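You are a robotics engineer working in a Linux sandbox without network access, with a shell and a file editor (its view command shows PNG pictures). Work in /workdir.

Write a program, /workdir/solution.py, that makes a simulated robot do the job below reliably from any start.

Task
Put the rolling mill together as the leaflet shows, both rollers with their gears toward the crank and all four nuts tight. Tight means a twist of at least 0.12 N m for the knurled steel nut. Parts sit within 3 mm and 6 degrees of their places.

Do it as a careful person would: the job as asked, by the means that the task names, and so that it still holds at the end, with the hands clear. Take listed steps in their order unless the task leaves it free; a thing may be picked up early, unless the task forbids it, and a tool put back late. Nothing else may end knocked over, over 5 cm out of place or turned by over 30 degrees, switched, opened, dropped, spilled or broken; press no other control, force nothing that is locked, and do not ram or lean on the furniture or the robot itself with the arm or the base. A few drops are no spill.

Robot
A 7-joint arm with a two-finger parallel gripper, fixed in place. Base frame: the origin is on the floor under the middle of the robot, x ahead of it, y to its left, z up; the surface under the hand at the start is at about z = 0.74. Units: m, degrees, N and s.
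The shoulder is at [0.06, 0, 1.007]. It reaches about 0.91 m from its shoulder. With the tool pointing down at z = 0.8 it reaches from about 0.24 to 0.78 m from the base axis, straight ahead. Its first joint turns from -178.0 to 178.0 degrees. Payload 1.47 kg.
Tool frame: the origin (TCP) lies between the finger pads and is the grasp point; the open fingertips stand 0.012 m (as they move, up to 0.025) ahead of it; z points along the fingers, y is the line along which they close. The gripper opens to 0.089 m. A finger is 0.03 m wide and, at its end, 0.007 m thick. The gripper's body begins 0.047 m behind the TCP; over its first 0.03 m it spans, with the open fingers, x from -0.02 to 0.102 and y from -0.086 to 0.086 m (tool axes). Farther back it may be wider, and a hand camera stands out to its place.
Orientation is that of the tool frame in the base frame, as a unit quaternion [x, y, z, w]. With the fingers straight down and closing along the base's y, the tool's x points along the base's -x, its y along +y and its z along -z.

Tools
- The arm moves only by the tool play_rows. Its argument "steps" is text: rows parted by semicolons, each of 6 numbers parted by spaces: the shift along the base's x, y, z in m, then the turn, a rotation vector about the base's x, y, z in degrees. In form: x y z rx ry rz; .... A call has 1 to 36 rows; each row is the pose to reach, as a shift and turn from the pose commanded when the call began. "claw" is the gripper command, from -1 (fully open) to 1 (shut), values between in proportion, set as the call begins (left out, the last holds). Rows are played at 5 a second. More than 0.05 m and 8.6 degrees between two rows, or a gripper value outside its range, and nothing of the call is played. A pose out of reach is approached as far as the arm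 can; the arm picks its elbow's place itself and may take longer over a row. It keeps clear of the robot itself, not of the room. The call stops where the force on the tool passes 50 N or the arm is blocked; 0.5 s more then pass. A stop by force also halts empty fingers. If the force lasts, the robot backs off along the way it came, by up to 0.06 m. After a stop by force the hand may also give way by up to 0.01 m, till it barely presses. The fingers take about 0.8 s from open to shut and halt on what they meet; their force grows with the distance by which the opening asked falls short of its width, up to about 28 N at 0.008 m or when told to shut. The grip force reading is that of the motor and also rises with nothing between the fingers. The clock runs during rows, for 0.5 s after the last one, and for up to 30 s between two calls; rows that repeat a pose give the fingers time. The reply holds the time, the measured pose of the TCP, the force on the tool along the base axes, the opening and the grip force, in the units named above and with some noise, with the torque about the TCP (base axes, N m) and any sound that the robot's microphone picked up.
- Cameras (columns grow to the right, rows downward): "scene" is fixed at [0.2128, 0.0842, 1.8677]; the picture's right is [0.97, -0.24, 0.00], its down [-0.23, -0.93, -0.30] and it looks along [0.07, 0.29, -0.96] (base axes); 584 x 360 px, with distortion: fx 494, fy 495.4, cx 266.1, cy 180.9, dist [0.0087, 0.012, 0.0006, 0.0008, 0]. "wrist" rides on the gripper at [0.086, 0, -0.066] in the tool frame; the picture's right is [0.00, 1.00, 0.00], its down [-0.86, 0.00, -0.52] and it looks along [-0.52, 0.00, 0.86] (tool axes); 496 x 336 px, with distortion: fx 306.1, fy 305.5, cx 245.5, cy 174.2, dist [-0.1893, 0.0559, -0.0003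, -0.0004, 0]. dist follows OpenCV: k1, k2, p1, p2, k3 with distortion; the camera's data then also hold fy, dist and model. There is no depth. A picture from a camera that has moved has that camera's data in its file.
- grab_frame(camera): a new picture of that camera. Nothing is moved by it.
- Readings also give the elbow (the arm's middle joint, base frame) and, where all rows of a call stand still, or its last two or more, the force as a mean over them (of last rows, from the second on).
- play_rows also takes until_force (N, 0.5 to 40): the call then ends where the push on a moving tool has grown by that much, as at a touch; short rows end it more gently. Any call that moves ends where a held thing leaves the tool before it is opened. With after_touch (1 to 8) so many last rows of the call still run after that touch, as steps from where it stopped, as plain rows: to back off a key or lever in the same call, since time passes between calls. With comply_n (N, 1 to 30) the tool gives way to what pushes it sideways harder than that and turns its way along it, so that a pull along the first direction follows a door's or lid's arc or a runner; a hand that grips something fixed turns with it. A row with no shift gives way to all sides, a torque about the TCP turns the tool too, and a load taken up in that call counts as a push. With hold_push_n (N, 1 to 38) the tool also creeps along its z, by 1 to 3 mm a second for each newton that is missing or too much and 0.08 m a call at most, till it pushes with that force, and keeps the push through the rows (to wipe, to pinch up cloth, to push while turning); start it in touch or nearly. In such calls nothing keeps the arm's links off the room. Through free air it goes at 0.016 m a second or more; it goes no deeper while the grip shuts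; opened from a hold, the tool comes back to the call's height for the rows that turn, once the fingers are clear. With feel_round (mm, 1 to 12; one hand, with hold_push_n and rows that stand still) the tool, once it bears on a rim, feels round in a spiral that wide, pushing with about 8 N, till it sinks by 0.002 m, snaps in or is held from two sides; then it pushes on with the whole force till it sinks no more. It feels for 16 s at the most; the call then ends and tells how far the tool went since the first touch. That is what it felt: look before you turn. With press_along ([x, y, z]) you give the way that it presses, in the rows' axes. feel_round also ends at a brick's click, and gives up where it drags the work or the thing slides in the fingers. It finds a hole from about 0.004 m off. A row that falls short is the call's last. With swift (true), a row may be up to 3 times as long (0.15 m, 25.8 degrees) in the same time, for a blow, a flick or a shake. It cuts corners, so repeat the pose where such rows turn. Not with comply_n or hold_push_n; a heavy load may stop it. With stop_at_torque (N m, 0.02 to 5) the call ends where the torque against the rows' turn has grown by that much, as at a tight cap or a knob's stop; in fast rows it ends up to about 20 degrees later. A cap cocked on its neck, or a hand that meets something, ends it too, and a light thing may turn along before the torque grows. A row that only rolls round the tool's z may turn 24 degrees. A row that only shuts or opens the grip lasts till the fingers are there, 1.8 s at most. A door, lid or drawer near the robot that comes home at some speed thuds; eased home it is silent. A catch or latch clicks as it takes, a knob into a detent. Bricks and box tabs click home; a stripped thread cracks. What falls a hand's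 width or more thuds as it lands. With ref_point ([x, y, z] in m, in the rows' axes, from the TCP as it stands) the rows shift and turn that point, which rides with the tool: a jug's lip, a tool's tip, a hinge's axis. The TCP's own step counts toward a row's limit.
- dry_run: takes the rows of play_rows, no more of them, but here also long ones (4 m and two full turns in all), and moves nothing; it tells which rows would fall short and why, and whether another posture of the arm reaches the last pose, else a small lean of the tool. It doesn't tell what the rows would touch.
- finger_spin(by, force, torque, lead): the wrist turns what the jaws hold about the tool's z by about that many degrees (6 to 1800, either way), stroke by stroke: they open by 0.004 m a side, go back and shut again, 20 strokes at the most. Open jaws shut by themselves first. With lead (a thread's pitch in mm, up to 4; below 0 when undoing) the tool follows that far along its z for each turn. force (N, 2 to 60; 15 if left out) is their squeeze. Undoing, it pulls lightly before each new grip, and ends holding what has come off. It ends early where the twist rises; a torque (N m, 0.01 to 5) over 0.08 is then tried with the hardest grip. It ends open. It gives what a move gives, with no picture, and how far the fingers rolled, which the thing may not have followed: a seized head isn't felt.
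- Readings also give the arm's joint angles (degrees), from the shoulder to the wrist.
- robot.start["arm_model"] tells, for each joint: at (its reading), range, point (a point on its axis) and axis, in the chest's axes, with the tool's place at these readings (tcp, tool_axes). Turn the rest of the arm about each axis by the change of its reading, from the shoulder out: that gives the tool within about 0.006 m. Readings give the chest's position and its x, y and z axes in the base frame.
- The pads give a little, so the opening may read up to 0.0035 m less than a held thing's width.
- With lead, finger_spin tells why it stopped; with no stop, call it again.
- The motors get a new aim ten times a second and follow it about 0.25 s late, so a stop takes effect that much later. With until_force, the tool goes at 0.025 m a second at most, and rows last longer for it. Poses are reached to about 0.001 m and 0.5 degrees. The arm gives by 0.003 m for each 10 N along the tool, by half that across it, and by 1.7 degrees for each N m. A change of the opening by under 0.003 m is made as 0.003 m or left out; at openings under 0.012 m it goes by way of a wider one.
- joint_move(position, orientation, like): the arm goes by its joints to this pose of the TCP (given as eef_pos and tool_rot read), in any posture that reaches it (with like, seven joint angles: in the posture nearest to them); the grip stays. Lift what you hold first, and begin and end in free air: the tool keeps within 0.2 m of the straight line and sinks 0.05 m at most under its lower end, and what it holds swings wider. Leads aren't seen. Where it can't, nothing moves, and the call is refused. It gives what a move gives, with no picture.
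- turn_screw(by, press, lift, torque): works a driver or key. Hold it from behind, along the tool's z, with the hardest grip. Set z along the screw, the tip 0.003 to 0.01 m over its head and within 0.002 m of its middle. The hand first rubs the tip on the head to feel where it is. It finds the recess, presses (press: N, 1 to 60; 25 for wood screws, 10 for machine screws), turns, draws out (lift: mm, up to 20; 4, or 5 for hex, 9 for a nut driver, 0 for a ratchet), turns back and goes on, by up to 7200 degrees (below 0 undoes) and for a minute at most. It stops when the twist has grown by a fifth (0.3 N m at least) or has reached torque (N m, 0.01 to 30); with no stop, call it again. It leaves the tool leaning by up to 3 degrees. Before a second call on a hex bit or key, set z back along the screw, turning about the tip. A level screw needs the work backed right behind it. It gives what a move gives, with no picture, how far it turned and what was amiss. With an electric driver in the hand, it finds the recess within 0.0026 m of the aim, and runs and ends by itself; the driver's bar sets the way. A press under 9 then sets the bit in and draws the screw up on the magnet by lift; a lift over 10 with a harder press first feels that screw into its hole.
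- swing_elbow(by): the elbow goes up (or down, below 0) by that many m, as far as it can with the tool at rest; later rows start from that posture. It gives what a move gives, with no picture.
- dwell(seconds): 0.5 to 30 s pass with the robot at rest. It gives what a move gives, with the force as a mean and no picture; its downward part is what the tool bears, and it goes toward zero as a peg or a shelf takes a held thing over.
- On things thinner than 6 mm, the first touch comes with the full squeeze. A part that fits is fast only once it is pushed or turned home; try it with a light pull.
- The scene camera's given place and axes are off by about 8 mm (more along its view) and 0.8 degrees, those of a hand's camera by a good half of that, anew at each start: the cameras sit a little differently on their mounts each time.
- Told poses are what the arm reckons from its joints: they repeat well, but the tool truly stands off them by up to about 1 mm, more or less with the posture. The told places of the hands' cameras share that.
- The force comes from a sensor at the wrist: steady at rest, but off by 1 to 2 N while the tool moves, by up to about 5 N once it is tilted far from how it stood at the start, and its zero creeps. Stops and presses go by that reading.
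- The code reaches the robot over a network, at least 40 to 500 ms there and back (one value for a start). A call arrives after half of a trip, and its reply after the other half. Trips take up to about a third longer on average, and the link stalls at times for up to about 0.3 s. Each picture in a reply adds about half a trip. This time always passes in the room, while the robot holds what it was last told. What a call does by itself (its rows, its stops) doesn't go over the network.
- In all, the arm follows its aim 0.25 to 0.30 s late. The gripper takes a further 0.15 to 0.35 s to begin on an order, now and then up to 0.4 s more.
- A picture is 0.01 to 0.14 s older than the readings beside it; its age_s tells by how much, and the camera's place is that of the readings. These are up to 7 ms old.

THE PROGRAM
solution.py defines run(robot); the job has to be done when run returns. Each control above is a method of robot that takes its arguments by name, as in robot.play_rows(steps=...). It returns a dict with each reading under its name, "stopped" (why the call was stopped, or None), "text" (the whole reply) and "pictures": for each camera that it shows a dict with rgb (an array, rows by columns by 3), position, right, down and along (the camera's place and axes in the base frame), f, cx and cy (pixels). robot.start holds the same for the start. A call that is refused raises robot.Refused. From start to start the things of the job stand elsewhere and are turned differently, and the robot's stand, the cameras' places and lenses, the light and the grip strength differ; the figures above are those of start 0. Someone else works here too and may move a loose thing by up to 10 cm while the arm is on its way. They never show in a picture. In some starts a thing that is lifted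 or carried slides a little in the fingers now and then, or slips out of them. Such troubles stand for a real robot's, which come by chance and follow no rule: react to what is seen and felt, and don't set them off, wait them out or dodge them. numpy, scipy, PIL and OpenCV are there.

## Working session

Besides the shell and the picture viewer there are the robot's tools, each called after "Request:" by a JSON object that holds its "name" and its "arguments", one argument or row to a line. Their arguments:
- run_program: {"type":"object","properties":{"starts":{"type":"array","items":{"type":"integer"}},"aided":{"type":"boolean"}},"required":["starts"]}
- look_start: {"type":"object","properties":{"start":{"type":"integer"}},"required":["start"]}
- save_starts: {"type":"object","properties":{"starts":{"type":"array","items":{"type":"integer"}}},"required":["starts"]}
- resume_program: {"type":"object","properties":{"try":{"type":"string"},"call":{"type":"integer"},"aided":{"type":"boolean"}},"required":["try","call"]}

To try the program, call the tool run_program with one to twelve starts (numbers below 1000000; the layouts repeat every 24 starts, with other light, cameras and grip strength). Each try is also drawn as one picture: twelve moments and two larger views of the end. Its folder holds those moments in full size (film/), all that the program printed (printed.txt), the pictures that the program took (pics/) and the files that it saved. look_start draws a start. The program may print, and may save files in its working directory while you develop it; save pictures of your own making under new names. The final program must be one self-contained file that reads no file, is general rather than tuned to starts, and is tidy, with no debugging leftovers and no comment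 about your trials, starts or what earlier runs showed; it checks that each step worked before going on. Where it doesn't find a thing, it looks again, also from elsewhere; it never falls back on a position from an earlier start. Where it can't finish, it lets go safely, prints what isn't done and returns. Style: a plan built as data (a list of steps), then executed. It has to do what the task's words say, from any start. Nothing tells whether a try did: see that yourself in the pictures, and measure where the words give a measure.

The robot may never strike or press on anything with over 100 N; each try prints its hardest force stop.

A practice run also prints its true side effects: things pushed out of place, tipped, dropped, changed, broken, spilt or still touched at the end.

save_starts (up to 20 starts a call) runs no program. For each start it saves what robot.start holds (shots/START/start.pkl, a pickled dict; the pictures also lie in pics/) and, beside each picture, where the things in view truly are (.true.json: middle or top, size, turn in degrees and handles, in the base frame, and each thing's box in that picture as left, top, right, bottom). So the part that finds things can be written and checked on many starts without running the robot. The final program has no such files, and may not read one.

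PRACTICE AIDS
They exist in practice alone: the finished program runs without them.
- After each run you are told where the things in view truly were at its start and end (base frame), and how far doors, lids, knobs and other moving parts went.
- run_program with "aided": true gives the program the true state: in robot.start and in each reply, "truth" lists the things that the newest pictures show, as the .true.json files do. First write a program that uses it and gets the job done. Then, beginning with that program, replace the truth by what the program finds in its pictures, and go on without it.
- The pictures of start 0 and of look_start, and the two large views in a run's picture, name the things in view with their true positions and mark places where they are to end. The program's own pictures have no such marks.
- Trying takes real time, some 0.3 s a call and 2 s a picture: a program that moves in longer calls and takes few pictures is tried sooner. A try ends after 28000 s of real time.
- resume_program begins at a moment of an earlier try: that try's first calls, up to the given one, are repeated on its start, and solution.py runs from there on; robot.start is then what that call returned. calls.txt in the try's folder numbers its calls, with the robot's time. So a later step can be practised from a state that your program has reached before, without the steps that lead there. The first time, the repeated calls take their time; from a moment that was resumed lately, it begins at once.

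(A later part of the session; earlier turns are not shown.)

```bash
cd /workdir && cat build.py edit.py dev.py sm.py && cat src/s1*.py src/s2*.py
```

```text
"""build.py [final] [resume=runs/NNN_startS:step] [stop=N]"""
import sys,glob,pickle,base64,re
args=dict((a.split('=')+[''])[:2] for a in sys.argv[1:])
src=''.join(open(f).read() for f in sorted(glob.glob('/workdir/src/s[0-9]_*.py')))
if 'final' in args:
    src=''.join(l for l in src.splitlines(True) if '#DEV' not in l)
else:
    res='None'
    if 'resume' in args:
        d,step=args['resume'].split(':');f=open(d+'/states.pkl','rb')
        while True:
            st=pickle.load(f)
            if st['step']==int(step): break
        res="pickle.loads(base64.b64decode(%r))"%base64.b64encode(pickle.dumps(st))
        print('resume at call',st['calls'])
    src+='\n'+open('/workdir/src/devtools.py').read()+f"RESUME={res}\nSTOP_AT={args.get('stop')}\nCHAOS={args.get('chaos')}\nCHAOS_SEED={args.get('seed',0)}\n"
if 'exp' in args: src+='\n'+open(args['exp']).read()
open('/workdir/solution.py','w').write(src)
compile(src,'solution.py','exec');print(len(src.splitlines()),'lines')
def sub(path,a,b,n=1):
    path='/workdir/src/'+path if not path.startswith('/') else path
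    s=open(path).read();assert s.count(a)>=1,(path,a);open(path,'w').write(s.replace(a,b) if n==0 else s.replace(a,b,n))
def span(path,a,b,new):
    path='/workdir/src/'+path
    s=open(path).read();i=s.index(a);j=s.index(b,i) if b else len(s);open(path,'w').write(s[:i]+new+s[j:])
import glob,json,pickle,os,time,sys
import cv2
src="".join(open(f).read() for f in sorted(glob.glob("/workdir/src/s[0-9]_*.py")))+"\ndef log(*a,**k): pass\ndef picture(*a): pass\n"
exec(compile(src,'all.py','exec'))
np.set_printoptions(precision=2,suppress=True,linewidth=170)
def load(path):
    p=json.load(open(path.replace('.png','.json')));p['rgb']=cv2.imread(path)[:,:,::-1].copy();return p
def truth(s):
    out={}
    for f in glob.glob(f'/workdir/shots/{s}/pics/*.true.json'):
        t=json.load(open(f));t=t['things'] if isinstance(t,dict) else t
        for x in t: out[(x['name'],tuple(x.get('centre',x.get('top',[0]))))]=x
    return list(out.values())
def overlay(view,items,sc=2,roi=None,others=()):
    im=cv2.resize(np.clip(255*(view.rgb[:,:,::-1]/255.)**.8,0,255).astype(np.uint8),None,fx=sc,fy=sc,interpolation=cv2.INTER_CUBIC)
    for so,T in items:
        keep=[s.crisp for s in so]
        for s in so:s.crisp=1
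        uv=outline(view,so,T,others)[1]
        for s,k in zip(so,keep):s.crisp=k
        for p in (uv+.5)*sc-.5: cv2.circle(im,(int(round(p[0])),int(round(p[1]))),1 if sc>2.5 else 0,(255,0,255),-1)
    if roi is not None:
        x,y,w,h=[int(v*sc) for v in roi]; im=cv2.getRectSubPix(im,(w,h),(x,y))
    return im
def grid(ims,cols,out):
    H=max(i.shape[0] for i in ims);W=max(i.shape[1] for i in ims)
    ims=[cv2.copyMakeBorder(i,0,H-i.shape[0],0,W-i.shape[1],0) for i in ims]
    while len(ims)%cols: ims.append(ims[0]*0)
    cv2.imwrite(out,np.vstack([np.hstack(ims[i:i+cols]) for i in range(0,len(ims),cols)]))
def label(im,t,y=12):
    cv2.putText(im,str(t),(2,y),0,0.42,(0,255,255),1);return im
def show(T): return np.r_[T[:3,3],rotation_vector(T)]
MOUNT=pose_of((86,0,-66),Rotation.from_matrix(np.array([[0,1,0],[-.856,0,-.517],[-.517,0,.856]]).T).as_matrix())
def survey_views(s):
    M,cal=pickle.load(open('/workdir/cal.pkl','rb'))[s]
    fs=sorted(glob.glob(f'/workdir/runs/008_start{s}/pics/*_wrist.png'))[1:]
    wood=wood_colour(View(load(fs[2])).rgb)
    V=[View(load(f),cal,wood) for f in fs]
    for v in V:
        v.tool=v.told@inv(MOUNT); v.hand=(jaws(89),v.tool)
    return M,V
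def faces(obs,shape,reach=2,colour=None,pose_free=''):
    """obs: list of (view,pose,others). Offsets of each solid's faces (outward +), robust LS."""
    for i,so in enumerate(shape):
        A=[];b=[];W=[]
        for v,T,others in obs:
            keep=[s.crisp for s in shape]
            for s in shape:s.crisp=0
            so.crisp=1
            pts,px,n,w=outline(v,shape,T,others)
            for s,k in zip(shape,keep):s.crisp=k
            if len(pts)<3: continue
            off,cl=seek_edges(v,px,n,reach,colour,v.silhouette(shape,T) if colour else None)
            L=carry(so.back,pts);D=[]
            if isinstance(so,Box):
                for a in range(3):
                    for sg in(-1,1): D.append((abs(L[:,a]-sg*so.half[a])<1e-6)[:,None]*np.eye(3)[a]*sg)
            else:
                D=[L*(1,1,0)/so.half[0],(abs(L[:,2]+so.half[2])<1e-6)[:,None]*-Z,(abs(L[:,2]-so.half[2])<1e-6)[:,None]*Z,0*L+X,0*L+Y]
            A.append(np.array([((v.pixels(pts+.01*d@so.frame[:3,:3].T,T)-px)*n).sum(1)/.01 for d in D]).T);b.append(off);W.append(cl)
        if not A: continue
        A=np.vstack(A);b=np.concatenate(b);W=np.concatenate(W)
        x=solve(A,b,W,reach/3,.3)
        print(' ',type(so).__name__,so.frame[:3,3],so.half,'d(-x+x-y+y-z+z)' if isinstance(so,Box) else 'd(r,bot,top,x,y)',x,'n',len(b),'res %.2f'%np.median(abs(b-A@x)))

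NAMES={'tall bronze bearing':TALL_BEARING,'low brass bearing':LOW_BEARING,'dark bearing cap':CAP,'red spring':SPRING,'small brass gear':SMALL_GEAR,'large gear with handle':LARGE_GEAR,'green top bridge':BRIDGE,'steel roller':ROLLER}
"""sm.py run... : terse list of the unusual events in the logs"""
import sys,re
for run in sys.argv[1:]:
    print('##',run);step='';n=0;what=''
    for l in open(run+'/log.txt').read().splitlines()+['== end']:
        l=re.sub(r'\s+',' ',l).strip()
        if l.startswith('lower touch'): n+=1;last=l.split(' F ')[0];continue
        if l.startswith('lower'): continue
        if n>=8: print(' ',step,what,'touches',n,last)
        n=0
        if l.startswith('=='): step=l.split()[2] if len(l.split())>2 else '';continue
        if ' at [' in l:
            what=l.split(' at ')[0]
            if 'RELOCATE' in l or 'w80' in l: print(' ',step,l)
        elif l.startswith('over:'):
            v=[float(x) for x in re.findall(r'-?\d+\.\d*',l)]
            if max(map(abs,v[1:4]))>0.8 or abs(v[4])>(8 if what in('nut','spring') else 3): print(' ',step,what,l)
        elif l.startswith('low look'):
            v=[float(x) for x in re.findall(r'-?\d+\.\d*',l)]
            if max(map(abs,v[:2]))>2 or v[3]<.55: print(' ',step,what,l)
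        elif l.startswith(('SETBACK','!','set down')): print(' ',step,what,l[:170])
"""Puts the rolling mill together in the order of its leaflet.

Lengths are in mm, angles in degrees and forces in N; a pose is a 4 x 4 matrix. The mill's
frame has its origin on the table under the middle of the posts, x toward the crank and z up.
"""
import contextlib
import functools
import itertools
from dataclasses import dataclass

import cv2
import numpy as np
from numpy.linalg import inv, norm
from scipy.spatial import ConvexHull, cKDTree
from scipy.spatial.transform import Rotation


# ---------------------------------------------------------------------------- geometry

X, Y, Z = np.eye(3)


def pose_of(position=(0, 0, 0), axes=np.eye(3)):
    pose = np.eye(4)
    pose[:3, :3], pose[:3, 3] = axes, position
    return pose


def shift(*xyz):
    return pose_of(np.hstack(xyz))


def turn(axis, degrees):
    return pose_of(axes=cv2.Rodrigues(axis * np.radians(degrees))[0])


def twist(motion):
    """The pose for a shift and a rotation vector, given as six numbers."""
    return shift(motion[:3]) @ turn(motion[3:], 1)


def rotation_vector(pose):
    return Rotation.from_matrix(pose[:3, :3]).as_rotvec(degrees=True)


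def carry(pose, points):
    return points @ pose[:3, :3].T + pose[:3, 3]


def heading(vector):
    return np.degrees(np.arctan2(vector[1], vector[0]))


def angle_between(a, b):
    return np.degrees(np.arccos(np.clip(a @ b / norm(a) / norm(b), -1, 1)))


def spread(half, step):
    """Evenly spaced values from -half to half."""
    return np.linspace(-half, half, int(2 * half / step) + 2)


def between(poses, step):
    """Poses along straight lines through the given ones, the first left out, `step` mm apart at most."""
    path = []
    for start, end in itertools.pairwise(poses):
        way, swing = (end - start)[:3, 3], rotation_vector(end @ inv(start))
        count = int(max(norm(way) / step, norm(swing) / 4)) + 1
        path += [pose_of(start[:3, 3] + way * t, (turn(swing, t) @ start)[:3, :3]) for t in np.arange(1, count + 1) / count]
    return path


def waypoints(corners, step):
    """Joint angles along straight lines from corner to corner, the first left out."""
    return [a + (b - a) * t for a, b in itertools.pairwise(corners)
            for t in np.linspace(0, 1, int(np.ceil((abs(b - a) / step).max())) + 1)[1:]]


def circle(radius, count):
    angles = np.arange(count) * 2 * np.pi / count
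    return radius * np.c_[np.cos(angles), np.sin(angles), np.zeros(count)]


class Solid:
    """A convex piece of a shape. `crisp` is how far its edges are trusted in a picture."""

    def __init__(self, frame, half, crisp):
        self.frame, self.back = frame, inv(frame)
        self.half, self.radius, self.crisp = np.array(half, float), norm(half), crisp

    def cloud(self):
        """Points all over the surface."""
        return self.skin(3 if self.half.max() < 100 else 8)

    def slabs(self, eye, rays):
        """Where rays, in the solid's own frame, enter and leave each pair of its faces."""
        rays = np.where(abs(rays) < 1e-9, 1e-9, rays)
        a, b = (0.05 - self.half - eye) / rays, (self.half - 0.05 - eye) / rays
        return np.minimum(a, b), np.maximum(a, b)

    def hides(self, eye, points):
        eye = carry(self.back, eye)
        rays = carry(self.back, points) - eye
        enter, leave = self.span(eye, rays)
        return (enter < leave) & (leave > 0) & (enter < 1 - 0.3 / norm(rays, axis=1))

    def excess(self, points):
        return abs(points) - self.half

    def distance(self, points):
        excess = self.excess(carry(self.back, points))
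        return norm(np.maximum(excess, 0), axis=1) + np.minimum(excess.max(1), 0)


class Box(Solid):
    def __init__(self, x, y, z, crisp=1.0):
        low, high = np.array([x, y, z], float).T
        super().__init__(shift((low + high) / 2), (high - low) / 2, crisp)
        self.hull = carry(self.frame, self.half * list(itertools.product((-1, 1), repeat=3)))

    def span(self, eye, rays):
        enter, leave = self.slabs(eye, rays)
        return enter.max(1), leave.min(1)

    def skin(self, step):
        grid = np.stack(np.meshgrid(*(spread(h, step) for h in self.half)), -1).reshape(-1, 3)
        return carry(self.frame, grid[self.excess(grid).max(1) > -1e-6])

    def edges(self, eye, step):
        """Points along the edges, and the way the edge runs at each."""
        points, ways = [], []
        for axis, way in enumerate((X, Y, Z)):
            along = spread(max(self.half[axis] - step / 2, 0), step)[:, None] * way
            for corner in self.hull[self.hull[:, axis] > self.frame[axis, 3]]:
                points.append(corner - way * self.half[axis] + along)
                ways.append(np.tile(way, (len(along), 1)))
        return np.vstack(points), np.vstack(ways)


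class Rod(Solid):
    """A cylinder between two points; with next to no length, it marks the rim of a hole."""

    def __init__(self, start, end, radius, crisp=1.0):
        start, end = np.array(start, float), np.array(end, float)
        axes = Rotation.align_vectors([end - start], [Z])[0].as_matrix()
        super().__init__(pose_of((start + end) / 2, axes), (radius, radius, norm(end - start) / 2), crisp)
        self.hull = carry(self.frame, np.vstack([circle(radius, 16) + k * self.half[2] * Z for k in (-1, 1)]))

    def excess(self, points):
        return np.c_[norm(points[:, :2], axis=1), abs(points[:, 2])] - self.half[1:]

    def ends_facing(self, eye):
        along = carry(self.back, eye)[2]
        return [end for side, end in zip((-1, 1), np.split(self.hull, 2)) if side * along > self.half[2]]

    def span(self, eye, rays):
        enter, leave = self.slabs(eye, rays)
        a, b = (rays[:, :2] ** 2).sum(1) + 1e-12, rays[:, :2] @ eye[:2]
        root = np.sqrt(np.maximum(b * b - a * (eye[:2] @ eye[:2] - (self.half[0] - 0.05) ** 2), 0))
        return np.maximum(enter[:, 2], (-b - root) / a), np.minimum(leave[:, 2], (-b + root) / a)

    def skin(self, step):
        radius, _, half = self.half
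        rings = [(radius, z) for z in spread(half, step)]
        rings += [(r, z) for r in np.arange(step / 2, radius, step) for z in (-half, half)]
        return carry(self.frame, np.vstack([circle(r, int(6.3 * r / step) + 1) + z * Z for r, z in rings]))

    def edges(self, eye, step):
        """Points along the rims and the two sides seen from the eye, and the way they run."""
        radius, _, half = self.half
        rim = circle(radius, max(12, int(6.3 * radius / step)))
        ends = (-half, half) if half > 0.1 else (half,)
        points, ways = [rim + z * Z for z in ends], [np.cross(Z, rim) / radius for _ in ends]
        eye = carry(self.back, eye) * (1, 1, 0)
        if half > 0.1 and norm(eye) > radius:
            along = spread(max(half - step / 2, 0), step)[:, None] * Z
            for side in (-1, 1):
                graze = turn(Z, side * np.degrees(np.arccos(radius / norm(eye))))
                points.append(carry(graze, eye * radius / norm(eye)) + along)
                ways.append(np.tile(Z, (len(along), 1)))
        return carry(self.frame, np.vstack(points)), np.vstack(ways) @ self.frame[:3, :3].T


class Lines(Solid):
    """Edges drawn on a shape, each given by its two ends. With `crisp` below zero they mark where it is plain."""

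    def __init__(self, ends, crisp=1.0):
        self.ends = np.array(ends, float)
        self.hull = self.cloud = self.ends[0, :1]
        super().__init__(shift(self.hull[0]), (0, 0, 0), crisp)

    def hides(self, eye, points):
        return np.zeros(len(points), bool)

    def edges(self, eye, step):
        runs = self.ends[:, 1] - self.ends[:, 0]
        counts = np.int32(norm(runs, axis=1) / step) + 1
        along = np.hstack([(np.arange(count) + 0.5) / count for count in counts])[:, None]
        starts, runs = np.repeat(self.ends[:, 0], counts, axis=0), np.repeat(runs, counts, axis=0)
        return starts + along * runs, runs / norm(runs, axis=1, keepdims=True)


def peg(x, y, radius, bottom, top, crisp=1.0):
    return Rod((x, y, bottom), (x, y, top), radius, crisp)


def hole(x, y, radius, z, crisp=2.0):
    return Rod((x, y, z - 0.01), (x, y, z + 0.01), radius, crisp)


def hull_of(shape, pose):
    return carry(pose, np.vstack([solid.hull for solid in shape]))


# ------------------------------------------------------------------ the mill and its parts

POSTS = [(-45, 30), (45, 30), (-45, -30), (45, -30)]
BASE_TOP, BRIDGE_TOP, POST_TOP = 24, 116, 130
NUT_LENGTH, NUT_PITCH, NUT_TWIST = 25.5, 1.25, 0.2

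MILL_BASE = [Box((-65.7, 91), (-47.8, 61), (0, BASE_TOP), crisp=0.05), Box((0.5, 23.5), (-83.5, 96), (0, 7.7), crisp=0.3),
             Box((63, 90), (26, 59), (BASE_TOP, 66), crisp=0)]
MILL = MILL_BASE + [Rod((90, 42, 54), (106, 42, 54), 8, crisp=0), Rod((100, 42, 54), (105, 108, 102), 6, crisp=0),
                    Rod((100, 109, 103), (187, 109, 103), 12, crisp=0)]
MILL += [peg(x, y, 3.8, BASE_TOP + 1, 115) for x, y in POSTS] + [peg(x, y, 4, 115, POST_TOP - 2, crisp=0) for x, y in POSTS]
MILL += [hole(x, y, 3.1, POST_TOP - 0.3) for x, y in POSTS] + [peg(12, y, 4.5, 8, 10, crisp=0) for y in (-74, 86)]
TRAY = [Box((218, 382), (-40, 100), (0, 7))] + [Box((268, 332), (y - 22, y + 22), (7, 13)) for y in (-7, 67)]
TRAY_LIFT = 7.5
SHEET, SHEET_FOOT, SHEET_LEAN = [Box((-215, 215), (-6, 4), (0, 303))], [Box((-215, 215), (0, 165), (0, 3))], 28
BENCH = Box((-500, 560), (-262, 380), (-50, 200))

UPRIGHT, LYING, OVER = np.eye(4), turn(Y, 90), turn(Y, 180)


@dataclass(eq=False)
class Grip:
    """The jaws close along `axis` to `width`, on the patch between two corners.

    In a rough grip the part may turn as they close, so it only serves to move the part elsewhere.
    """
    axis: np.ndarray
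    width: float
    low: tuple
    high: tuple
    rough: bool = False

    def __post_init__(self):
        patch = Box(*zip(self.low, self.high))
        self.points = patch.skin(1)
        self.frame = pose_of(patch.frame[:3, 3], Rotation.align_vectors([self.axis], [Y])[0].as_matrix())


@dataclass(eq=False)
class Kind:
    """A kind of part. It looks the same after a turn by `symmetry` about its z.

    The first of its rests is the usual one; it gets into the others by a fall.
    """
    name: str
    patches: dict
    symmetry: int
    grips: list
    rests: list
    slides: bool = False

    def __post_init__(self):
        self.shape = [solid for solids in self.patches.values() for solid in solids]
        self.colour = next(filter(None, self.patches))
        points = hull_of(self.shape, np.eye(4))
        self.middle = (points.min(0) + points.max(0)) / 2
        self.rests = [shift(0, 0, -hull_of(self.shape, rest)[:, 2].min()) @ rest for rest in self.rests]


def bar(name, colour, height, groove):
    """A bar with two holes, and a groove across the face that lies at the height `groove`."""
    back = height - groove
    arc = [(y, groove + z * np.sign(back - groove)) for y, z, _ in circle(8, 16)[:9]]
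    profile = [(-40, groove), (-40, back), (40, back), (40, groove), *arc, (-40, groove)]
    edges = [((x, *a), (x, *b)) for x in (-10, 10) for a, b in itertools.pairwise(profile)]
    edges += [((-10, *corner), (10, *corner)) for corner in profile[:5] + arc[-1:]]
    shape = [Box((-10, 10), y, (0, height), crisp=0) for y in ((-40, -8), (8, 40))]
    shape += [Box((-10, 10), (-9, 9), sorted((back, arc[4][1])), crisp=0), Lines(edges),
              Lines([((-7, y, back), (7, y, back)) for y in spread(8, 4.5)], crisp=-3)]
    shape += [hole(0, y, 4.3, z) for y in (-30, 30) for z in (0, height)]
    grips = [Grip(X, 20, (0, -40, 0), (0, 40, height)), Grip(Y, 80, (-10, 0, 0), (10, 0, height))]
    return Kind(name, {colour: shape}, 180, grips, [UPRIGHT, LYING, OVER], slides=True)


TALL_BEARING = bar('tall bearing', 'bronze', 26, groove=26)
LOW_BEARING = bar('low bearing', 'brass', 16, groove=16)
CAP = bar('bearing cap', 'grey', 18, groove=0)
ROLLER = Kind('roller', {None: [peg(0, 0, 17.5, -33, 33, crisp=0.2)],
                         'steel': [peg(0, 0, 10, -32, 32, crisp=0), peg(0, 0, 7.8, -60, 58)],
                         'grey': [peg(0, 0, 17.8, 58, 70)]},
              15, [Grip(Y, 35, (0, 0, -25), (0, 0, 33)), Grip(Y, 15.6, (0, 0, -59), (0, 0, -34), rough=True)], [LYING])
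SPRING = Kind('spring', {'red': [peg(0, 0, 7.25, 0.7, 19.3), hole(0, 0, 4.85, 19.3, crisp=1), hole(0, 0, 5, 0, crisp=0)]},
              15, [Grip(Y, 15, (0, 0, 0), (0, 0, 20))], [UPRIGHT, LYING], slides=True)
BRIDGE = Kind('bridge', {'green': [Box((-34, 34), (-19, 19), (0, 12)), Box((34, 56), (-40, 40), (0, 12)),
                                   Box((-56, -34), (-40, 40), (0, 12)), *(hole(x, y, 4.6, 12) for x, y in POSTS),
                                   *(peg(x, 0, 3.75, 12, 24, crisp=0.3) for x in (-45, 0, 45))]},
              180, [Grip(Y, 38, (-30, 0, 0), (30, 0, 12))], [UPRIGHT])
NUT = Kind('nut', {'steel': [peg(0, 0, 7.5, 0, 10.8), peg(0, 0, 10.6, 10.8, 25.5)]},
           15, [Grip(Y, 21, (0, 0, 10.5), (0, 0, 25.5)), Grip(Z, 25.5, (-5, -5, 12.75), (5, 5, 12.75))]
           + [Grip(carry(turn(X, a), Y), width, (-3, 0, 14), (3, 0, 14), rough=True) for a, width in ((15, 25), (30, 29), (45, 31), (60, 31), (75, 30))],
           [LYING, UPRIGHT, OVER])
SMALL_GEAR = Kind('small gear', {'brass': [peg(0, 0, 17.5, 0, 8, crisp=0.5), peg(0, 0, 8.6, 8, 24), hole(0, 0, 4.4, 24)]},
                  15, [Grip(Y, 17.2, (0, 0, 8), (0, 0, 24)), Grip(Y, 35, (0, 0, 0), (0, 0, 8))], [UPRIGHT, LYING, turn(Y, 118), OVER])
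LARGE_GEAR = Kind('large gear', {'brass': [peg(0, 0, 26.8, 0, 8, crisp=0.5)], None: [peg(0, 0, 7.6, 8, 51.5)],
                                 'grey': [Rod((-33.5, 0, 44.5), (33.5, 0, 44.5), 4.2)]},
                  180, [Grip(Y, 15.2, (0, 0, 9), (0, 0, 51)), Grip(X, 15.2, (0, 0, 9), (0, 0, 39)), Grip(X, 67, (0, -4, 40), (0, 4, 49))]
                  + [Grip(carry(turn(Z, a), Y), 53, (0, 0, 0), (0, 0, 8)) for a in (-40, -20, 20, 40, 90)], [UPRIGHT, turn(X, 113)])
KINDS = [ROLLER, BRIDGE, LARGE_GEAR, TALL_BEARING, LOW_BEARING, CAP, SMALL_GEAR, SPRING, NUT]


def fingertip(width):
    """How far the fingertips stand ahead of the TCP; they swing on links."""
    return np.sqrt(55 ** 2 - (width / 2 - 9) ** 2) - 30


@functools.cache
def jaws(width):
    """The fingers and their links in the tool's frame, at that opening."""
    tip, half, shape = fingertip(width), width / 2, []
    for side in (-1, 1):
        knuckle = (0, side * (47 + 0.35 * width), -43 - 0.32 * width)
        shape += [Box((-15.5, 15.5), sorted((side * half, side * (half + thick))), (-47, tip - behind))
                  for thick, behind in ((8.7, 0), (10.7, 4), (13, 9), (16.5, 15), (21, 27))]
        shape += [Rod(knuckle, (0, side * (half + 11), tip - 45), 9), Rod(knuckle, (0, side * 35, -91), 9)]
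    return shape


WRIST = [Box((-26, 32), (-52, 52), (-80, -46.5)), Box((-31, 35), (-52, 52), (-115, -80)), Box((-38, 38), (-49, 49), (-150, -115)),
         Box((-56, -30), (-24, 24), (-121, -83)), Box((74, 108), (-13, 13), (-101, -66)), Rod((36, 0, -123), (84, 0, -93), 7),
         peg(0, 0, 39, -185, -150), Rod((0, -53, -165), (0, 0, -165), 11), peg(0, 0, 56, -295, -185)]
```

```bash
cd /workdir && cat src/s3*.py src/s4*.py
```

```text
# ------------------------------------------------------------------------------ vision

def camera_pose(picture):
    axes = Rotation.from_matrix(np.array([picture['right'], picture['down'], picture['along']]).T)
    return pose_of(1000 * np.array(picture['position']), axes.as_matrix())


class View:
    """A picture with the distortion taken out, and the pose of the camera that took it."""

    def __init__(self, picture, correction=np.eye(4), wood=None):
        rgb = np.asarray(picture['rgb'], np.float32)
        size = np.array(rgb.shape[1::-1])
        lens = np.array([[picture['f'], 0, picture['cx']],
                         [0, picture.get('fy', picture['f']), picture['cy']], [0, 0, 1]])
        self.lens = lens.copy()
        self.lens[:2, 2] += size // 12
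        u, v = cv2.initUndistortRectifyMap(lens, np.array(picture.get('dist', [0] * 5), float), None, self.lens,
                                           tuple(size + size // 12 * 2), cv2.CV_32FC1)
        self.rgb = np.maximum(cv2.remap(cv2.GaussianBlur(rgb, (0, 0), 0.6), u, v, cv2.INTER_CUBIC,
                                        borderMode=cv2.BORDER_REPLICATE), 0)
        self.blind = (u < 2) | (v < 2) | (u > size[0] - 3) | (v > size[1] - 3)
        self.told = camera_pose(picture)
        self.pose = self.told @ correction
        self.colours = colours_of(self.rgb, wood_colour(self.rgb) if wood is None else wood)
        self.hand = [], np.eye(4)

    def pixels(self, points, pose=np.eye(4)):
        seen = carry(inv(self.pose) @ pose, points) @ self.lens.T
        return seen[..., :2] / np.maximum(seen[..., 2:], 10)

    def on_level(self, pixels, height):
        """The points at that height which the pixels show."""
        rays = np.insert(pixels, 2, 1, axis=-1) @ (self.pose[:3, :3] @ inv(self.lens)).T
        return self.pose[:3, 3] + rays * (height - self.pose[2, 3]) / np.minimum(rays[..., 2:], -0.05)

    def slant(self, point):
        """How far from straight above the point is seen."""
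        return angle_between(self.pose[:3, 3] - point, Z)

    def scale(self, point):
        """Pixels per mm at that point."""
        return self.lens[0, 0] / max(carry(inv(self.pose), point)[2], 10)

    def sees(self, points):
        """Whether the box round these points overlaps the picture."""
        ahead = carry(inv(self.pose), points)[:, 2].max() > 20
        pixels = self.pixels(points)
        return ahead and (pixels.max(0) > 0).all() and (pixels.min(0) < self.blind.shape[::-1]).all()

    def fill(self, hulls, pose, corner, size):
        mask = np.zeros(self.blind.shape if size is None else size[::-1], np.uint8)
        for hull in hulls:
            points = np.clip(self.pixels(hull, pose) - corner, -9000, 9000)
            cv2.fillConvexPoly(mask, cv2.convexHull(np.int32(np.round(points * 16))), 1, shift=4)
        return mask

    def silhouette(self, shape, pose, corner=(0, 0), size=None):
        return self.fill([solid.hull for solid in shape], pose, corner, size)

    def coat(self, shape, pose, corner=(0, 0), size=None):
        """The silhouette without the ends of lying rods, which mirror the table."""
        rods = [solid for solid in shape if isinstance(solid, Rod) and solid.half[2] > 1 and abs((pose @ solid.frame)[2, 2]) < 0.7]
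        ends = [end for rod in rods for end in rod.ends_facing(carry(inv(pose), self.pose[:3, 3]))]
        return self.silhouette(shape, pose, corner, size) & ~self.fill(ends, pose, corner, size)


def sample(image, pixels, outside=0):
    """Values of an image at pixels given as an array of n by m by 2."""
    return cv2.remap(np.float32(image), np.float32(pixels), None, cv2.INTER_LINEAR, borderValue=outside)


def visible(view, points, things):
    """Which of the points lie in the picture with none of the things before them."""
    shown = sample(view.blind, view.pixels(points)[None], 1)[0] < 0.1
    for shape, pose in things:
        eye, local = carry(inv(pose), view.pose[:3, 3]), carry(inv(pose), points)
        for solid in shape:
            shown[shown] = ~solid.hides(eye, local[shown])
    return shown


def outline(view, shape, pose, others):
    """The edges of a shape that a view shows: points, their pixels, normals there, and weights."""
    eye = carry(inv(pose), view.pose[:3, 3])
    step = 3 / view.scale(pose[:3, 3])
    pieces = [(*solid.edges(eye, step), solid.crisp) for solid in shape if solid.crisp]
    points, ways = (np.vstack([piece[k] for piece in pieces]) for k in (0, 1))
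    weights = np.hstack([np.full(len(piece[0]), piece[2]) for piece in pieces])
    pixels, shown = view.pixels(points, pose), visible(view, carry(pose, points), [(shape, pose), *others])
    ways = view.pixels(points + 0.1 * ways, pose) - pixels
    normals = ways[:, ::-1] * (-1, 1) / (norm(ways, axis=1, keepdims=True) + 1e-9)
    return points[shown], pixels[shown], normals[shown], weights[shown]


def seek_edges(view, pixels, normals, reach, colour=None, mask=None):
    """How far along each normal the picture has an edge, and how clear that edge is.

    On the border of the mask, an edge counts for more where the colour lies on its inner side.
    """
    steps = np.arange(-reach - 3, reach + 3.1, 0.5)
    lines = pixels[:, None] + normals[:, None] * steps[:, None]
    beside = normals[:, None, ::-1] * (1, -1)
    profile = sum(sample(view.rgb, lines + k * beside) for k in (-1, 0, 1)) / 3
    profile /= profile.mean((1, 2), keepdims=True) + 40
    slope = norm(profile[:, 6:-4] - profile[:, 4:-6], axis=2)
    before, middle, after, steps = slope[:, :-2], slope[:, 1:-1], slope[:, 2:], steps[6:-6]
    favour = np.ones_like(middle)
    if colour:
        inner = sample(mask, pixels[:, None] + normals[:, None] * [[-2.5], [2.5]]) @ (1, -1)
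        total = np.cumsum(sample(view.colours[colour], lines), axis=1)
        fall = (2 * total[:, 6:-6] - total[:, :-12] - total[:, 12:]) / 6
        favour = np.where(abs(inner[:, None]) > 0.9, np.clip(0.15 + fall * inner[:, None], 0.05, 1), 1)
    score = ((middle >= before) & (middle > after)) * np.sqrt(middle) * favour * np.exp(-(steps / reach) ** 2)
    best = np.arange(len(pixels)), score.argmax(1)
    bend = np.minimum(before[best] - 2 * middle[best] + after[best], -1e-9)
    offsets = steps[best[1]] + np.clip(0.25 * (before[best] - after[best]) / bend, -0.25, 0.25)
    return offsets, np.clip((middle[best] - 0.02) / 0.1, 0, 1) * (score[best] > 0) * favour[best]


def adjust(slopes, offsets, weights, clear, reach, stiffness):
    """Least squares that discount far offsets. Gives the change, and the share of edges that are as expected."""
    change = np.zeros(slopes.shape[1])
    for _ in range(6):
        trust = weights.clip(0) * clear / (1 + (3 * (offsets - slopes @ change) / reach) ** 2) ** 1.5
        change = np.linalg.solve(slopes.T @ (slopes * trust[:, None]) + stiffness * np.eye(len(change)),
                                 slopes.T @ (trust * offsets))
    found = (clear > 0.15) & ((abs(offsets - slopes @ change) < 0.8) | (weights < 0))
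    return change, np.average(found == (weights > 0), weights=abs(weights))


def motions_in(frame, freedoms):
    """Unit shifts and turns (named x, y, z and a, b, c) of a frame, as its parent sees them."""
    motions = []
    for letter in freedoms:
        index = 'xyzabc'.index(letter)
        axis = frame[:3, index % 3]
        motions.append(np.r_[axis, 0, 0, 0] if index < 3 else np.r_[np.cross(frame[:3, 3], np.radians(axis)), axis])
    return np.array(motions)


def edge_equations(view, shape, pose, motions, reach, colour, others):
    """For each edge point: its response to the motions, its offset, its weight and how clear it is."""
    points, pixels, normals, weights = outline(view, shape, pose, others)
    if len(points) < 8:
        return None
    points = carry(inv(view.pose) @ pose, points)
    slopes = []
    for motion in motions:
        moved = (motion[:3] + np.cross(np.radians(motion[3:]), points)) @ view.lens.T
        slopes.append(((moved[:, :2] - pixels * moved[:, 2:]) * normals).sum(1) / points[:, 2])
    mask = view.coat(shape, pose) if colour else None
    offsets, clear = seek_edges(view, pixels, normals, reach, colour, mask)
    return np.array(slopes).T, offsets, weights, clear


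def fit(view, shape, pose, freedoms, reaches, axes=np.eye(4), colour=None, others=(), stiffness=0.05):
    """Moves a shape, with the given freedoms along `axes`, till its edges lie on those in the view.

    Returns its pose and the share of its edges that were found.
    """
    share = 0
    for reach in reaches:
        pivot = pose_of(hull_of(shape, pose).mean(0), axes[:3, :3])
        rows = edge_equations(view, shape, pose, motions_in(inv(view.pose) @ pivot, freedoms), reach, colour, others)
        if rows is None:
            return pose, 0
        change, share = adjust(*rows, reach, stiffness)
        pose = pivot @ twist(change @ motions_in(np.eye(4), freedoms)) @ inv(pivot) @ pose
    return pose, share


def calibrate(views, things, reaches, colour=None):
    """Fits, all at once, the camera's place on its mount, the table's height and the things on it.

    Moves the views' cameras; returns the things' poses and the share of edges that were found.
    """
    shapes, poses = map(list, zip(*things))
    for reach in reaches:
        blocks = []
        for view, (k, shape) in itertools.product(views, enumerate(shapes)):
            if view.sees(hull_of(shape, poses[k])):
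                motions = np.vstack([motions_in(inv(view.pose) @ shift(poses[k][:3, 3]), 'xycz'), -np.eye(6)])
                rows = edge_equations(view, shape, poses[k], motions, reach, colour, [view.hand, (shapes[0], poses[0])])
                if rows:
                    slopes = np.zeros((len(rows[0]), 3 * len(shapes) + 7))
                    slopes[:, 3 * k:3 * k + 3], slopes[:, -7:] = rows[0][:, :3], rows[0][:, 3:]
                    blocks.append((slopes, *rows[1:]))
        change, share = adjust(*(np.concatenate(column) for column in zip(*blocks)), reach, 0.02)
        for k, (x, y, yaw) in enumerate(change[:-7].reshape(-1, 3)):
            place = poses[k][:3, 3]
            poses[k] = shift(place + (x, y, change[-7])) @ turn(Z, yaw) @ shift(-place) @ poses[k]
        for view in views:
            view.pose = view.pose @ twist(change[-6:])
    return poses, share


def ramp(value, low, high):
    return np.clip((value - low) / (high - low), 0, 1)


def wood_colour(rgb):
    """The usual colour of the table: the median of a picture's warm pixels."""
    red, green, blue = np.moveaxis(rgb, 2, 0)
    warm = (red > 1.08 * green) & (green > 1.08 * blue) & (red < 1.7 * green) & (green < 1.7 * blue)
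    return np.median(rgb[warm], axis=0) if warm.mean() > 0.02 else np.array([110.0, 87.0, 66.0])


def colours_of(rgb, wood):
    """How far each pixel has each of the parts' colours, judged against the table's wood."""
    red, green, blue = np.moveaxis(np.log((cv2.GaussianBlur(rgb, (0, 0), 0.7) + 10) / (wood + 10)), 2, 0)
    warm, yellow = red - blue, 2 * green - red - blue
    glare = ramp(rgb[..., 0], 210, 230) * ramp(green, 0.45, 0.65)
    woody = np.float32((warm > -0.28) & (warm < 0.15))
    sheen = cv2.blur(np.float32(warm) * woody, (45, 45)) / (cv2.blur(woody, (45, 45)) + 0.05)
    grey = ramp(sheen - warm, 0.09, 0.27) * ramp(-yellow, -0.22, -0.12)
    return {'bronze': np.maximum(ramp(warm, 0.16, 0.32) * ramp(-yellow, -0.42, -0.28) * ramp(yellow, -0.25, -0.1), 0.8 * glare),
            'brass': np.maximum(ramp(yellow, 0.2, 0.4) * ramp(warm, -0.15, 0.1), 0.8 * glare),
            'green': ramp(green - red, 0.16, 0.3) * ramp(yellow, 0.08, 0.18) * ramp(-warm, 0.1, 0.25),
            'red': ramp(-yellow, 0.18, 0.45) * ramp(red - green, 0.05, 0.2),
            'grey': np.maximum(grey * (1 - glare), ramp(-green, 0.65, 0.95) * ramp(-warm, -0.25, -0.1)),
            'paper': ramp(-warm, 0.1, 0.25),
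            'steel': np.maximum(grey, glare)}


def stencils(view, patches, pose):
    """A window round a part; in it, where each of its colours should be, and a rim where none should."""
    pixels = view.pixels(np.vstack([hull_of(shape, pose) for shape in patches.values()]))
    corner = np.floor(pixels.min(0)) - 6
    size = np.minimum(np.ceil(pixels.max(0)) + 7 - corner, 700).astype(int)
    insides, whole = {}, np.zeros(size[::-1], np.uint8)
    for colour, shape in reversed(patches.items()):
        if colour:
            insides[colour] = (view.coat(shape, pose, corner, size) > 0) & ~grown(whole, 1)
        whole |= view.silhouette(shape, pose, corner, size)
    return corner, size, insides, grown(whole, 5) & ~grown(whole, 1)


def grown(mask, pixels):
    return cv2.dilate(mask, np.ones((3, 3)), iterations=pixels) > 0


def window(image, corner, size):
    return cv2.warpAffine(np.float32(image), np.c_[np.eye(2), -np.asarray(corner)], tuple(size))


def agreement(view, patches, pose, masked):
    """How well a part at that pose explains the view (1 at best), and how much of it shows."""
    corner, size, insides, rim = stencils(view, patches, pose)
    clear = window(~masked, corner, size)
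    scores, shown = [], []
    for colour, inside in insides.items():
        seen = window(view.colours[colour], corner, size) * clear
        scores.append((seen * inside).sum() / max((clear * inside).sum(), 1) - (seen * rim).sum() / max((clear * rim).sum(), 1))
        shown.append((clear * inside).sum() / max(inside.sum(), 1))
    return np.mean(scores), np.mean(shown)


def match(view, patches, poses, play, masked):
    """Slides each pose of a part over the view, by `play` pixels each way; gives the best score and pose."""
    evidence = {colour: np.where(masked, 0, view.colours[colour] - 0.5) for colour in patches if colour}
    best = -1, None
    for pose in poses:
        corner, size, insides, rim = stencils(view, patches, pose)
        response = sum(cv2.matchTemplate(window(evidence[colour], corner - play, size + 2 * play),
                                         np.float32(inside / max(inside.sum(), 1) - rim / max(rim.sum(), 1)), cv2.TM_CCORR)
                       for colour, inside in insides.items())
        _, score, _, spot = cv2.minMaxLoc(response / len(insides))
        if score > best[0]:
            middle = hull_of(next(iter(patches.values())), pose).mean(0)
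            best = score, shift(view.on_level(view.pixels(middle) + spot - play, middle[2]) - middle) @ pose
    return best


def blobs(view, colour, masked):
    """The half sizes, areas and middles of the unmasked patches of a colour, the largest first."""
    mask = cv2.morphologyEx(np.uint8((view.colours[colour] > 0.5) & ~masked), cv2.MORPH_OPEN, np.ones((2, 2)))
    stats = cv2.connectedComponentsWithStats(cv2.morphologyEx(mask, cv2.MORPH_CLOSE, np.ones((5, 5))))[2][1:]
    return [(row[2:4] // 2, row[4], row[:2] + row[2:4] / 2) for row in stats[np.argsort(-stats[:, 4])]]


# --------------------------------------------------------------------- what is on the bench

LIKELY = 0.5


@dataclass(eq=False)
class Part:
    kind: Kind
    pose: np.ndarray
    score: float = 1.0
    sharpness: float = 0.0

    @property
    def middle(self):
        return carry(self.pose, self.kind.middle)

    @property
    def thing(self):
        return self.kind.shape, self.pose

    def turned(self, degrees):
        return shift(self.middle) @ turn(Z, degrees) @ shift(-self.middle) @ self.pose

    @property
    def period(self):
        """The turn about the vertical after which the part looks the same."""
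        return self.kind.symmetry if abs(self.pose[2, 2]) > 0.99 else 360


def covered(view, things):
    """The pixels that lie off the picture, on the hand or on one of the things."""
    mask = view.blind | grown(view.silhouette(*view.hand), 4)
    for shape, pose in things:
        if view.sees(hull_of(shape, pose)):
            mask = mask | grown(view.silhouette(shape, pose), 2)
    return mask


class Bench:
    """The mill, the things that stand fixed round it, and the parts as they were last seen."""

    def __init__(self, mill):
        self.mill, self.level = mill, mill[2, 3]
        self.fixtures = [(MILL, mill)]
        self.fitted, self.loose, self.upset = [], [], set()

    def built(self):
        return self.fixtures + [part.thing for part in self.fitted]

    def things(self, but=None):
        return self.built() + [part.thing for part in self.loose if part is not but]

    def rests(self, kind):
        """The ways in which a kind of part may lie; once it is among the upset ones, that is any way."""
        return kind.rests if kind in self.upset else kind.rests[:1]

    def find_leaflet(self, views):
        """Places the leaflet by the two corners on which it stands."""
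        grid = np.stack(np.meshgrid(np.arange(-480, 400, 2.0), np.arange(110, 320, 2.0), 0), -1)[:, :, 0]
        votes = 0
        for view in views:
            votes += sample(np.where(covered(view, self.fixtures), 0, view.colours['paper'] - 0.5), view.pixels(grid, self.mill))
        paper = cv2.morphologyEx(np.uint8(votes > 0), cv2.MORPH_OPEN, np.ones((2, 2)))
        paper = cv2.morphologyEx(cv2.morphologyEx(paper, cv2.MORPH_CLOSE, np.ones((3, 3))), cv2.MORPH_OPEN, np.ones((3, 3)))
        count, labels, stats, _ = cv2.connectedComponentsWithStats(paper)
        if count < 2:
            return False
        points = grid[labels == 1 + stats[1:, 4].argmax()]
        left, right = (points[(points @ (side, 1, 0)).argmin()] for side in (0.6, -0.6))
        sheet = self.mill @ shift((left + right) / 2) @ turn(Z, heading(right - left)) @ turn(X, -SHEET_LEAN)
        self.fixtures += [(SHEET, sheet), (SHEET_FOOT, sheet @ turn(X, SHEET_LEAN))]
        return True

    def lay(self, kind, rest, point):
        """A part in that rest with its middle over the point, on the table or on the tray."""
        on_tray = TRAY[0].distance(carry(inv(self.mill), point)[None] * (1, 1, 0) + 3 * Z)[0] < -2
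        return Part(kind, shift(point[:2] - carry(rest, kind.middle)[:2], self.level + TRAY_LIFT * on_tray) @ rest)

    def round_about(self, view, part):
        """What may stand between the camera and a part."""
        return [view.hand] + [thing for thing in self.things(but=part) if norm(thing[1][:3, 3] - part.middle) < 250]

    def settle(self, view, part, masked, play=8):
        """The resting part as the view shows it: the best of several fits near the pose that it has."""
        kind, fits = part.kind, []
        turns, freedoms = ([0], 'xy') if part.period < 90 else ([0, -3, 3, -6, 6], 'xyc')
        near = self.round_about(view, part)
        for pose in [part.pose] + [match(view, kind.patches, [part.turned(a)], play, masked)[1] for a in turns]:
            pose, share = fit(view, kind.shape, pose, freedoms, (4, 3, 2, 1.5), colour=kind.colour, others=near)
            fits.append((share, *agreement(view, kind.patches, pose, masked), pose))
        share, score, shown, pose = max(fits, key=lambda found: found[0] + found[1] / 2)
        sharpness = view.scale(part.middle) * (shown * np.cos(np.radians(view.slant(part.middle)))) ** 2
        return Part(kind, pose, score * min(1, shown / 0.8) * min(1, 0.5 + share), sharpness)

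    def search(self, view, part, masked, play):
        """The part, in the same rest but turned any way, as it best explains the view; or None."""
        poses = [part.turned(yaw) for yaw in range(0, part.period - 5, 12)]
        score, pose = match(view, part.kind.patches, poses, play, masked)
        return self.settle(view, Part(part.kind, pose), masked) if score > 0.35 else None

    def sight(self, view, kind, blob, masked):
        """The parts of that kind, one for each of its rests at most, that could explain a patch of its colour."""
        play, area, middle = blob
        spot = view.on_level(middle, self.level + 10)
        parts = [self.lay(kind, rest, spot) for rest in self.rests(kind) if view.slant(spot) < 42]
        return [self.search(view, part, masked, play) for part in parts
                if 0.3 < area / max(view.silhouette(kind.patches[kind.colour], part.pose).sum(), 1) < 8]

    def tell_rest(self, part, views):
        """Gives a part the rest that best explains the views, the first of which is from above."""
        kind = part.kind
        self.loose.remove(part)
        masks = [covered(view, self.things()) for view in views]

        def merit(guess):
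            fits = [fit(view, kind.shape, guess.pose, 'xy', (2, 1.5), colour=kind.colour, others=self.round_about(view, guess))
                    for view in views]
            return np.mean([share + agreement(view, kind.patches, pose, masked)[0] / 2
                            for view, masked, (pose, share) in zip(views, masks, fits)])

        guesses = [self.search(views[0], self.lay(kind, rest, part.middle), masks[0], 14) for rest in kind.rests]
        log(' rests', ['%.2f' % merit(guess) if guess else '-' for guess in guesses], len(views), quiet=True)  #DEV
        part.pose = max(filter(None, guesses), key=merit, default=part).pose
        self.loose.append(part)

    def height_of(self, part, highest, views):
        """How far above its place on the mill the views show a part, or None if they don't show it there."""
        kind, found = part.kind, []
        skin = np.vstack([solid.cloud for solid in kind.patches[kind.colour]])
        for height in (0, *range(5, int(highest) + 5, 3)):
            pose, rows = shift(0, 0, height) @ part.pose, []
            for view in views:
                others = [view.hand] + [thing for thing in self.built() if thing[1] is not part.pose]
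                shown = visible(view, carry(pose, skin), [(kind.shape, pose)] + others)
                tint = sample(view.colours[kind.colour], view.pixels(skin, pose)[None])[0] @ shown / max(shown.sum(), 1)
                rows.append((tint, fit(view, kind.shape, pose, 'xy', (2, 1.5), others=others, stiffness=20)[1], shown.sum() + 1e-6))
            tint, share = np.average(np.array(rows)[:, :2], axis=0, weights=np.array(rows)[:, 2])
            found.append((tint + share + 0.12 * (height == 0), tint, height))
        _, tint, height = max(found)
        log(' seated', len(views), 'at 0: %.2f tint %.2f' % found[0][:2], 'above: %.2f tint %.2f h %d' % max(found[1:]), quiet=True)  #DEV
        return height if tint > 0.42 else None

    def update(self, view):
        """Finds the loose parts afresh wherever the view shows the table."""
        floor = view.on_level(np.dstack(np.indices(view.blind.shape)[::-1]), self.level)
        masked = BENCH.excess(carry(inv(self.mill @ BENCH.frame), floor)).max(2) > 0
        masked |= covered(view, self.built())
        doubted = [part for part in self.loose if view.sees(hull_of(*part.thing)) and view.slant(part.middle) < 40
                   and agreement(view, part.kind.patches, part.pose, masked)[1] > 0.8]
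        self.loose = [part for part in self.loose if part not in doubted]
        for _ in range(2):
            rest = masked | covered(view, [part.thing for part in self.loose])
            found = [part for kind in KINDS for blob in blobs(view, kind.colour, rest)
                     for part in self.sight(view, kind, blob, rest) if part and part.score > LIKELY]
            self.admit(view, sorted(found, key=lambda part: (0.35 - part.score) * view.silhouette(*part.thing).sum()))
        for old in doubted:
            same = [part for part in self.loose if part.kind is old.kind and norm(part.middle - old.middle) < 6]
            if same and old.sharpness * old.score > same[0].sharpness * same[0].score:
                self.loose[self.loose.index(same[0])] = old
            elif not same and agreement(view, old.kind.patches, old.pose, masked)[0] > 0.3 and old.score > 0.7:
                self.admit(view, [old])

    def admit(self, view, parts):
        """Adds those of the parts, in their order, that don't lie where another one does."""
        for part in parts:
            inside = view.silhouette(*part.thing) > 0
            taken = sum(view.silhouette(*other.thing) for other in self.loose if norm(other.middle - part.middle) < 100)
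            if (inside * taken > 0).sum() < 0.3 * inside.sum():
                self.loose.append(part)
```

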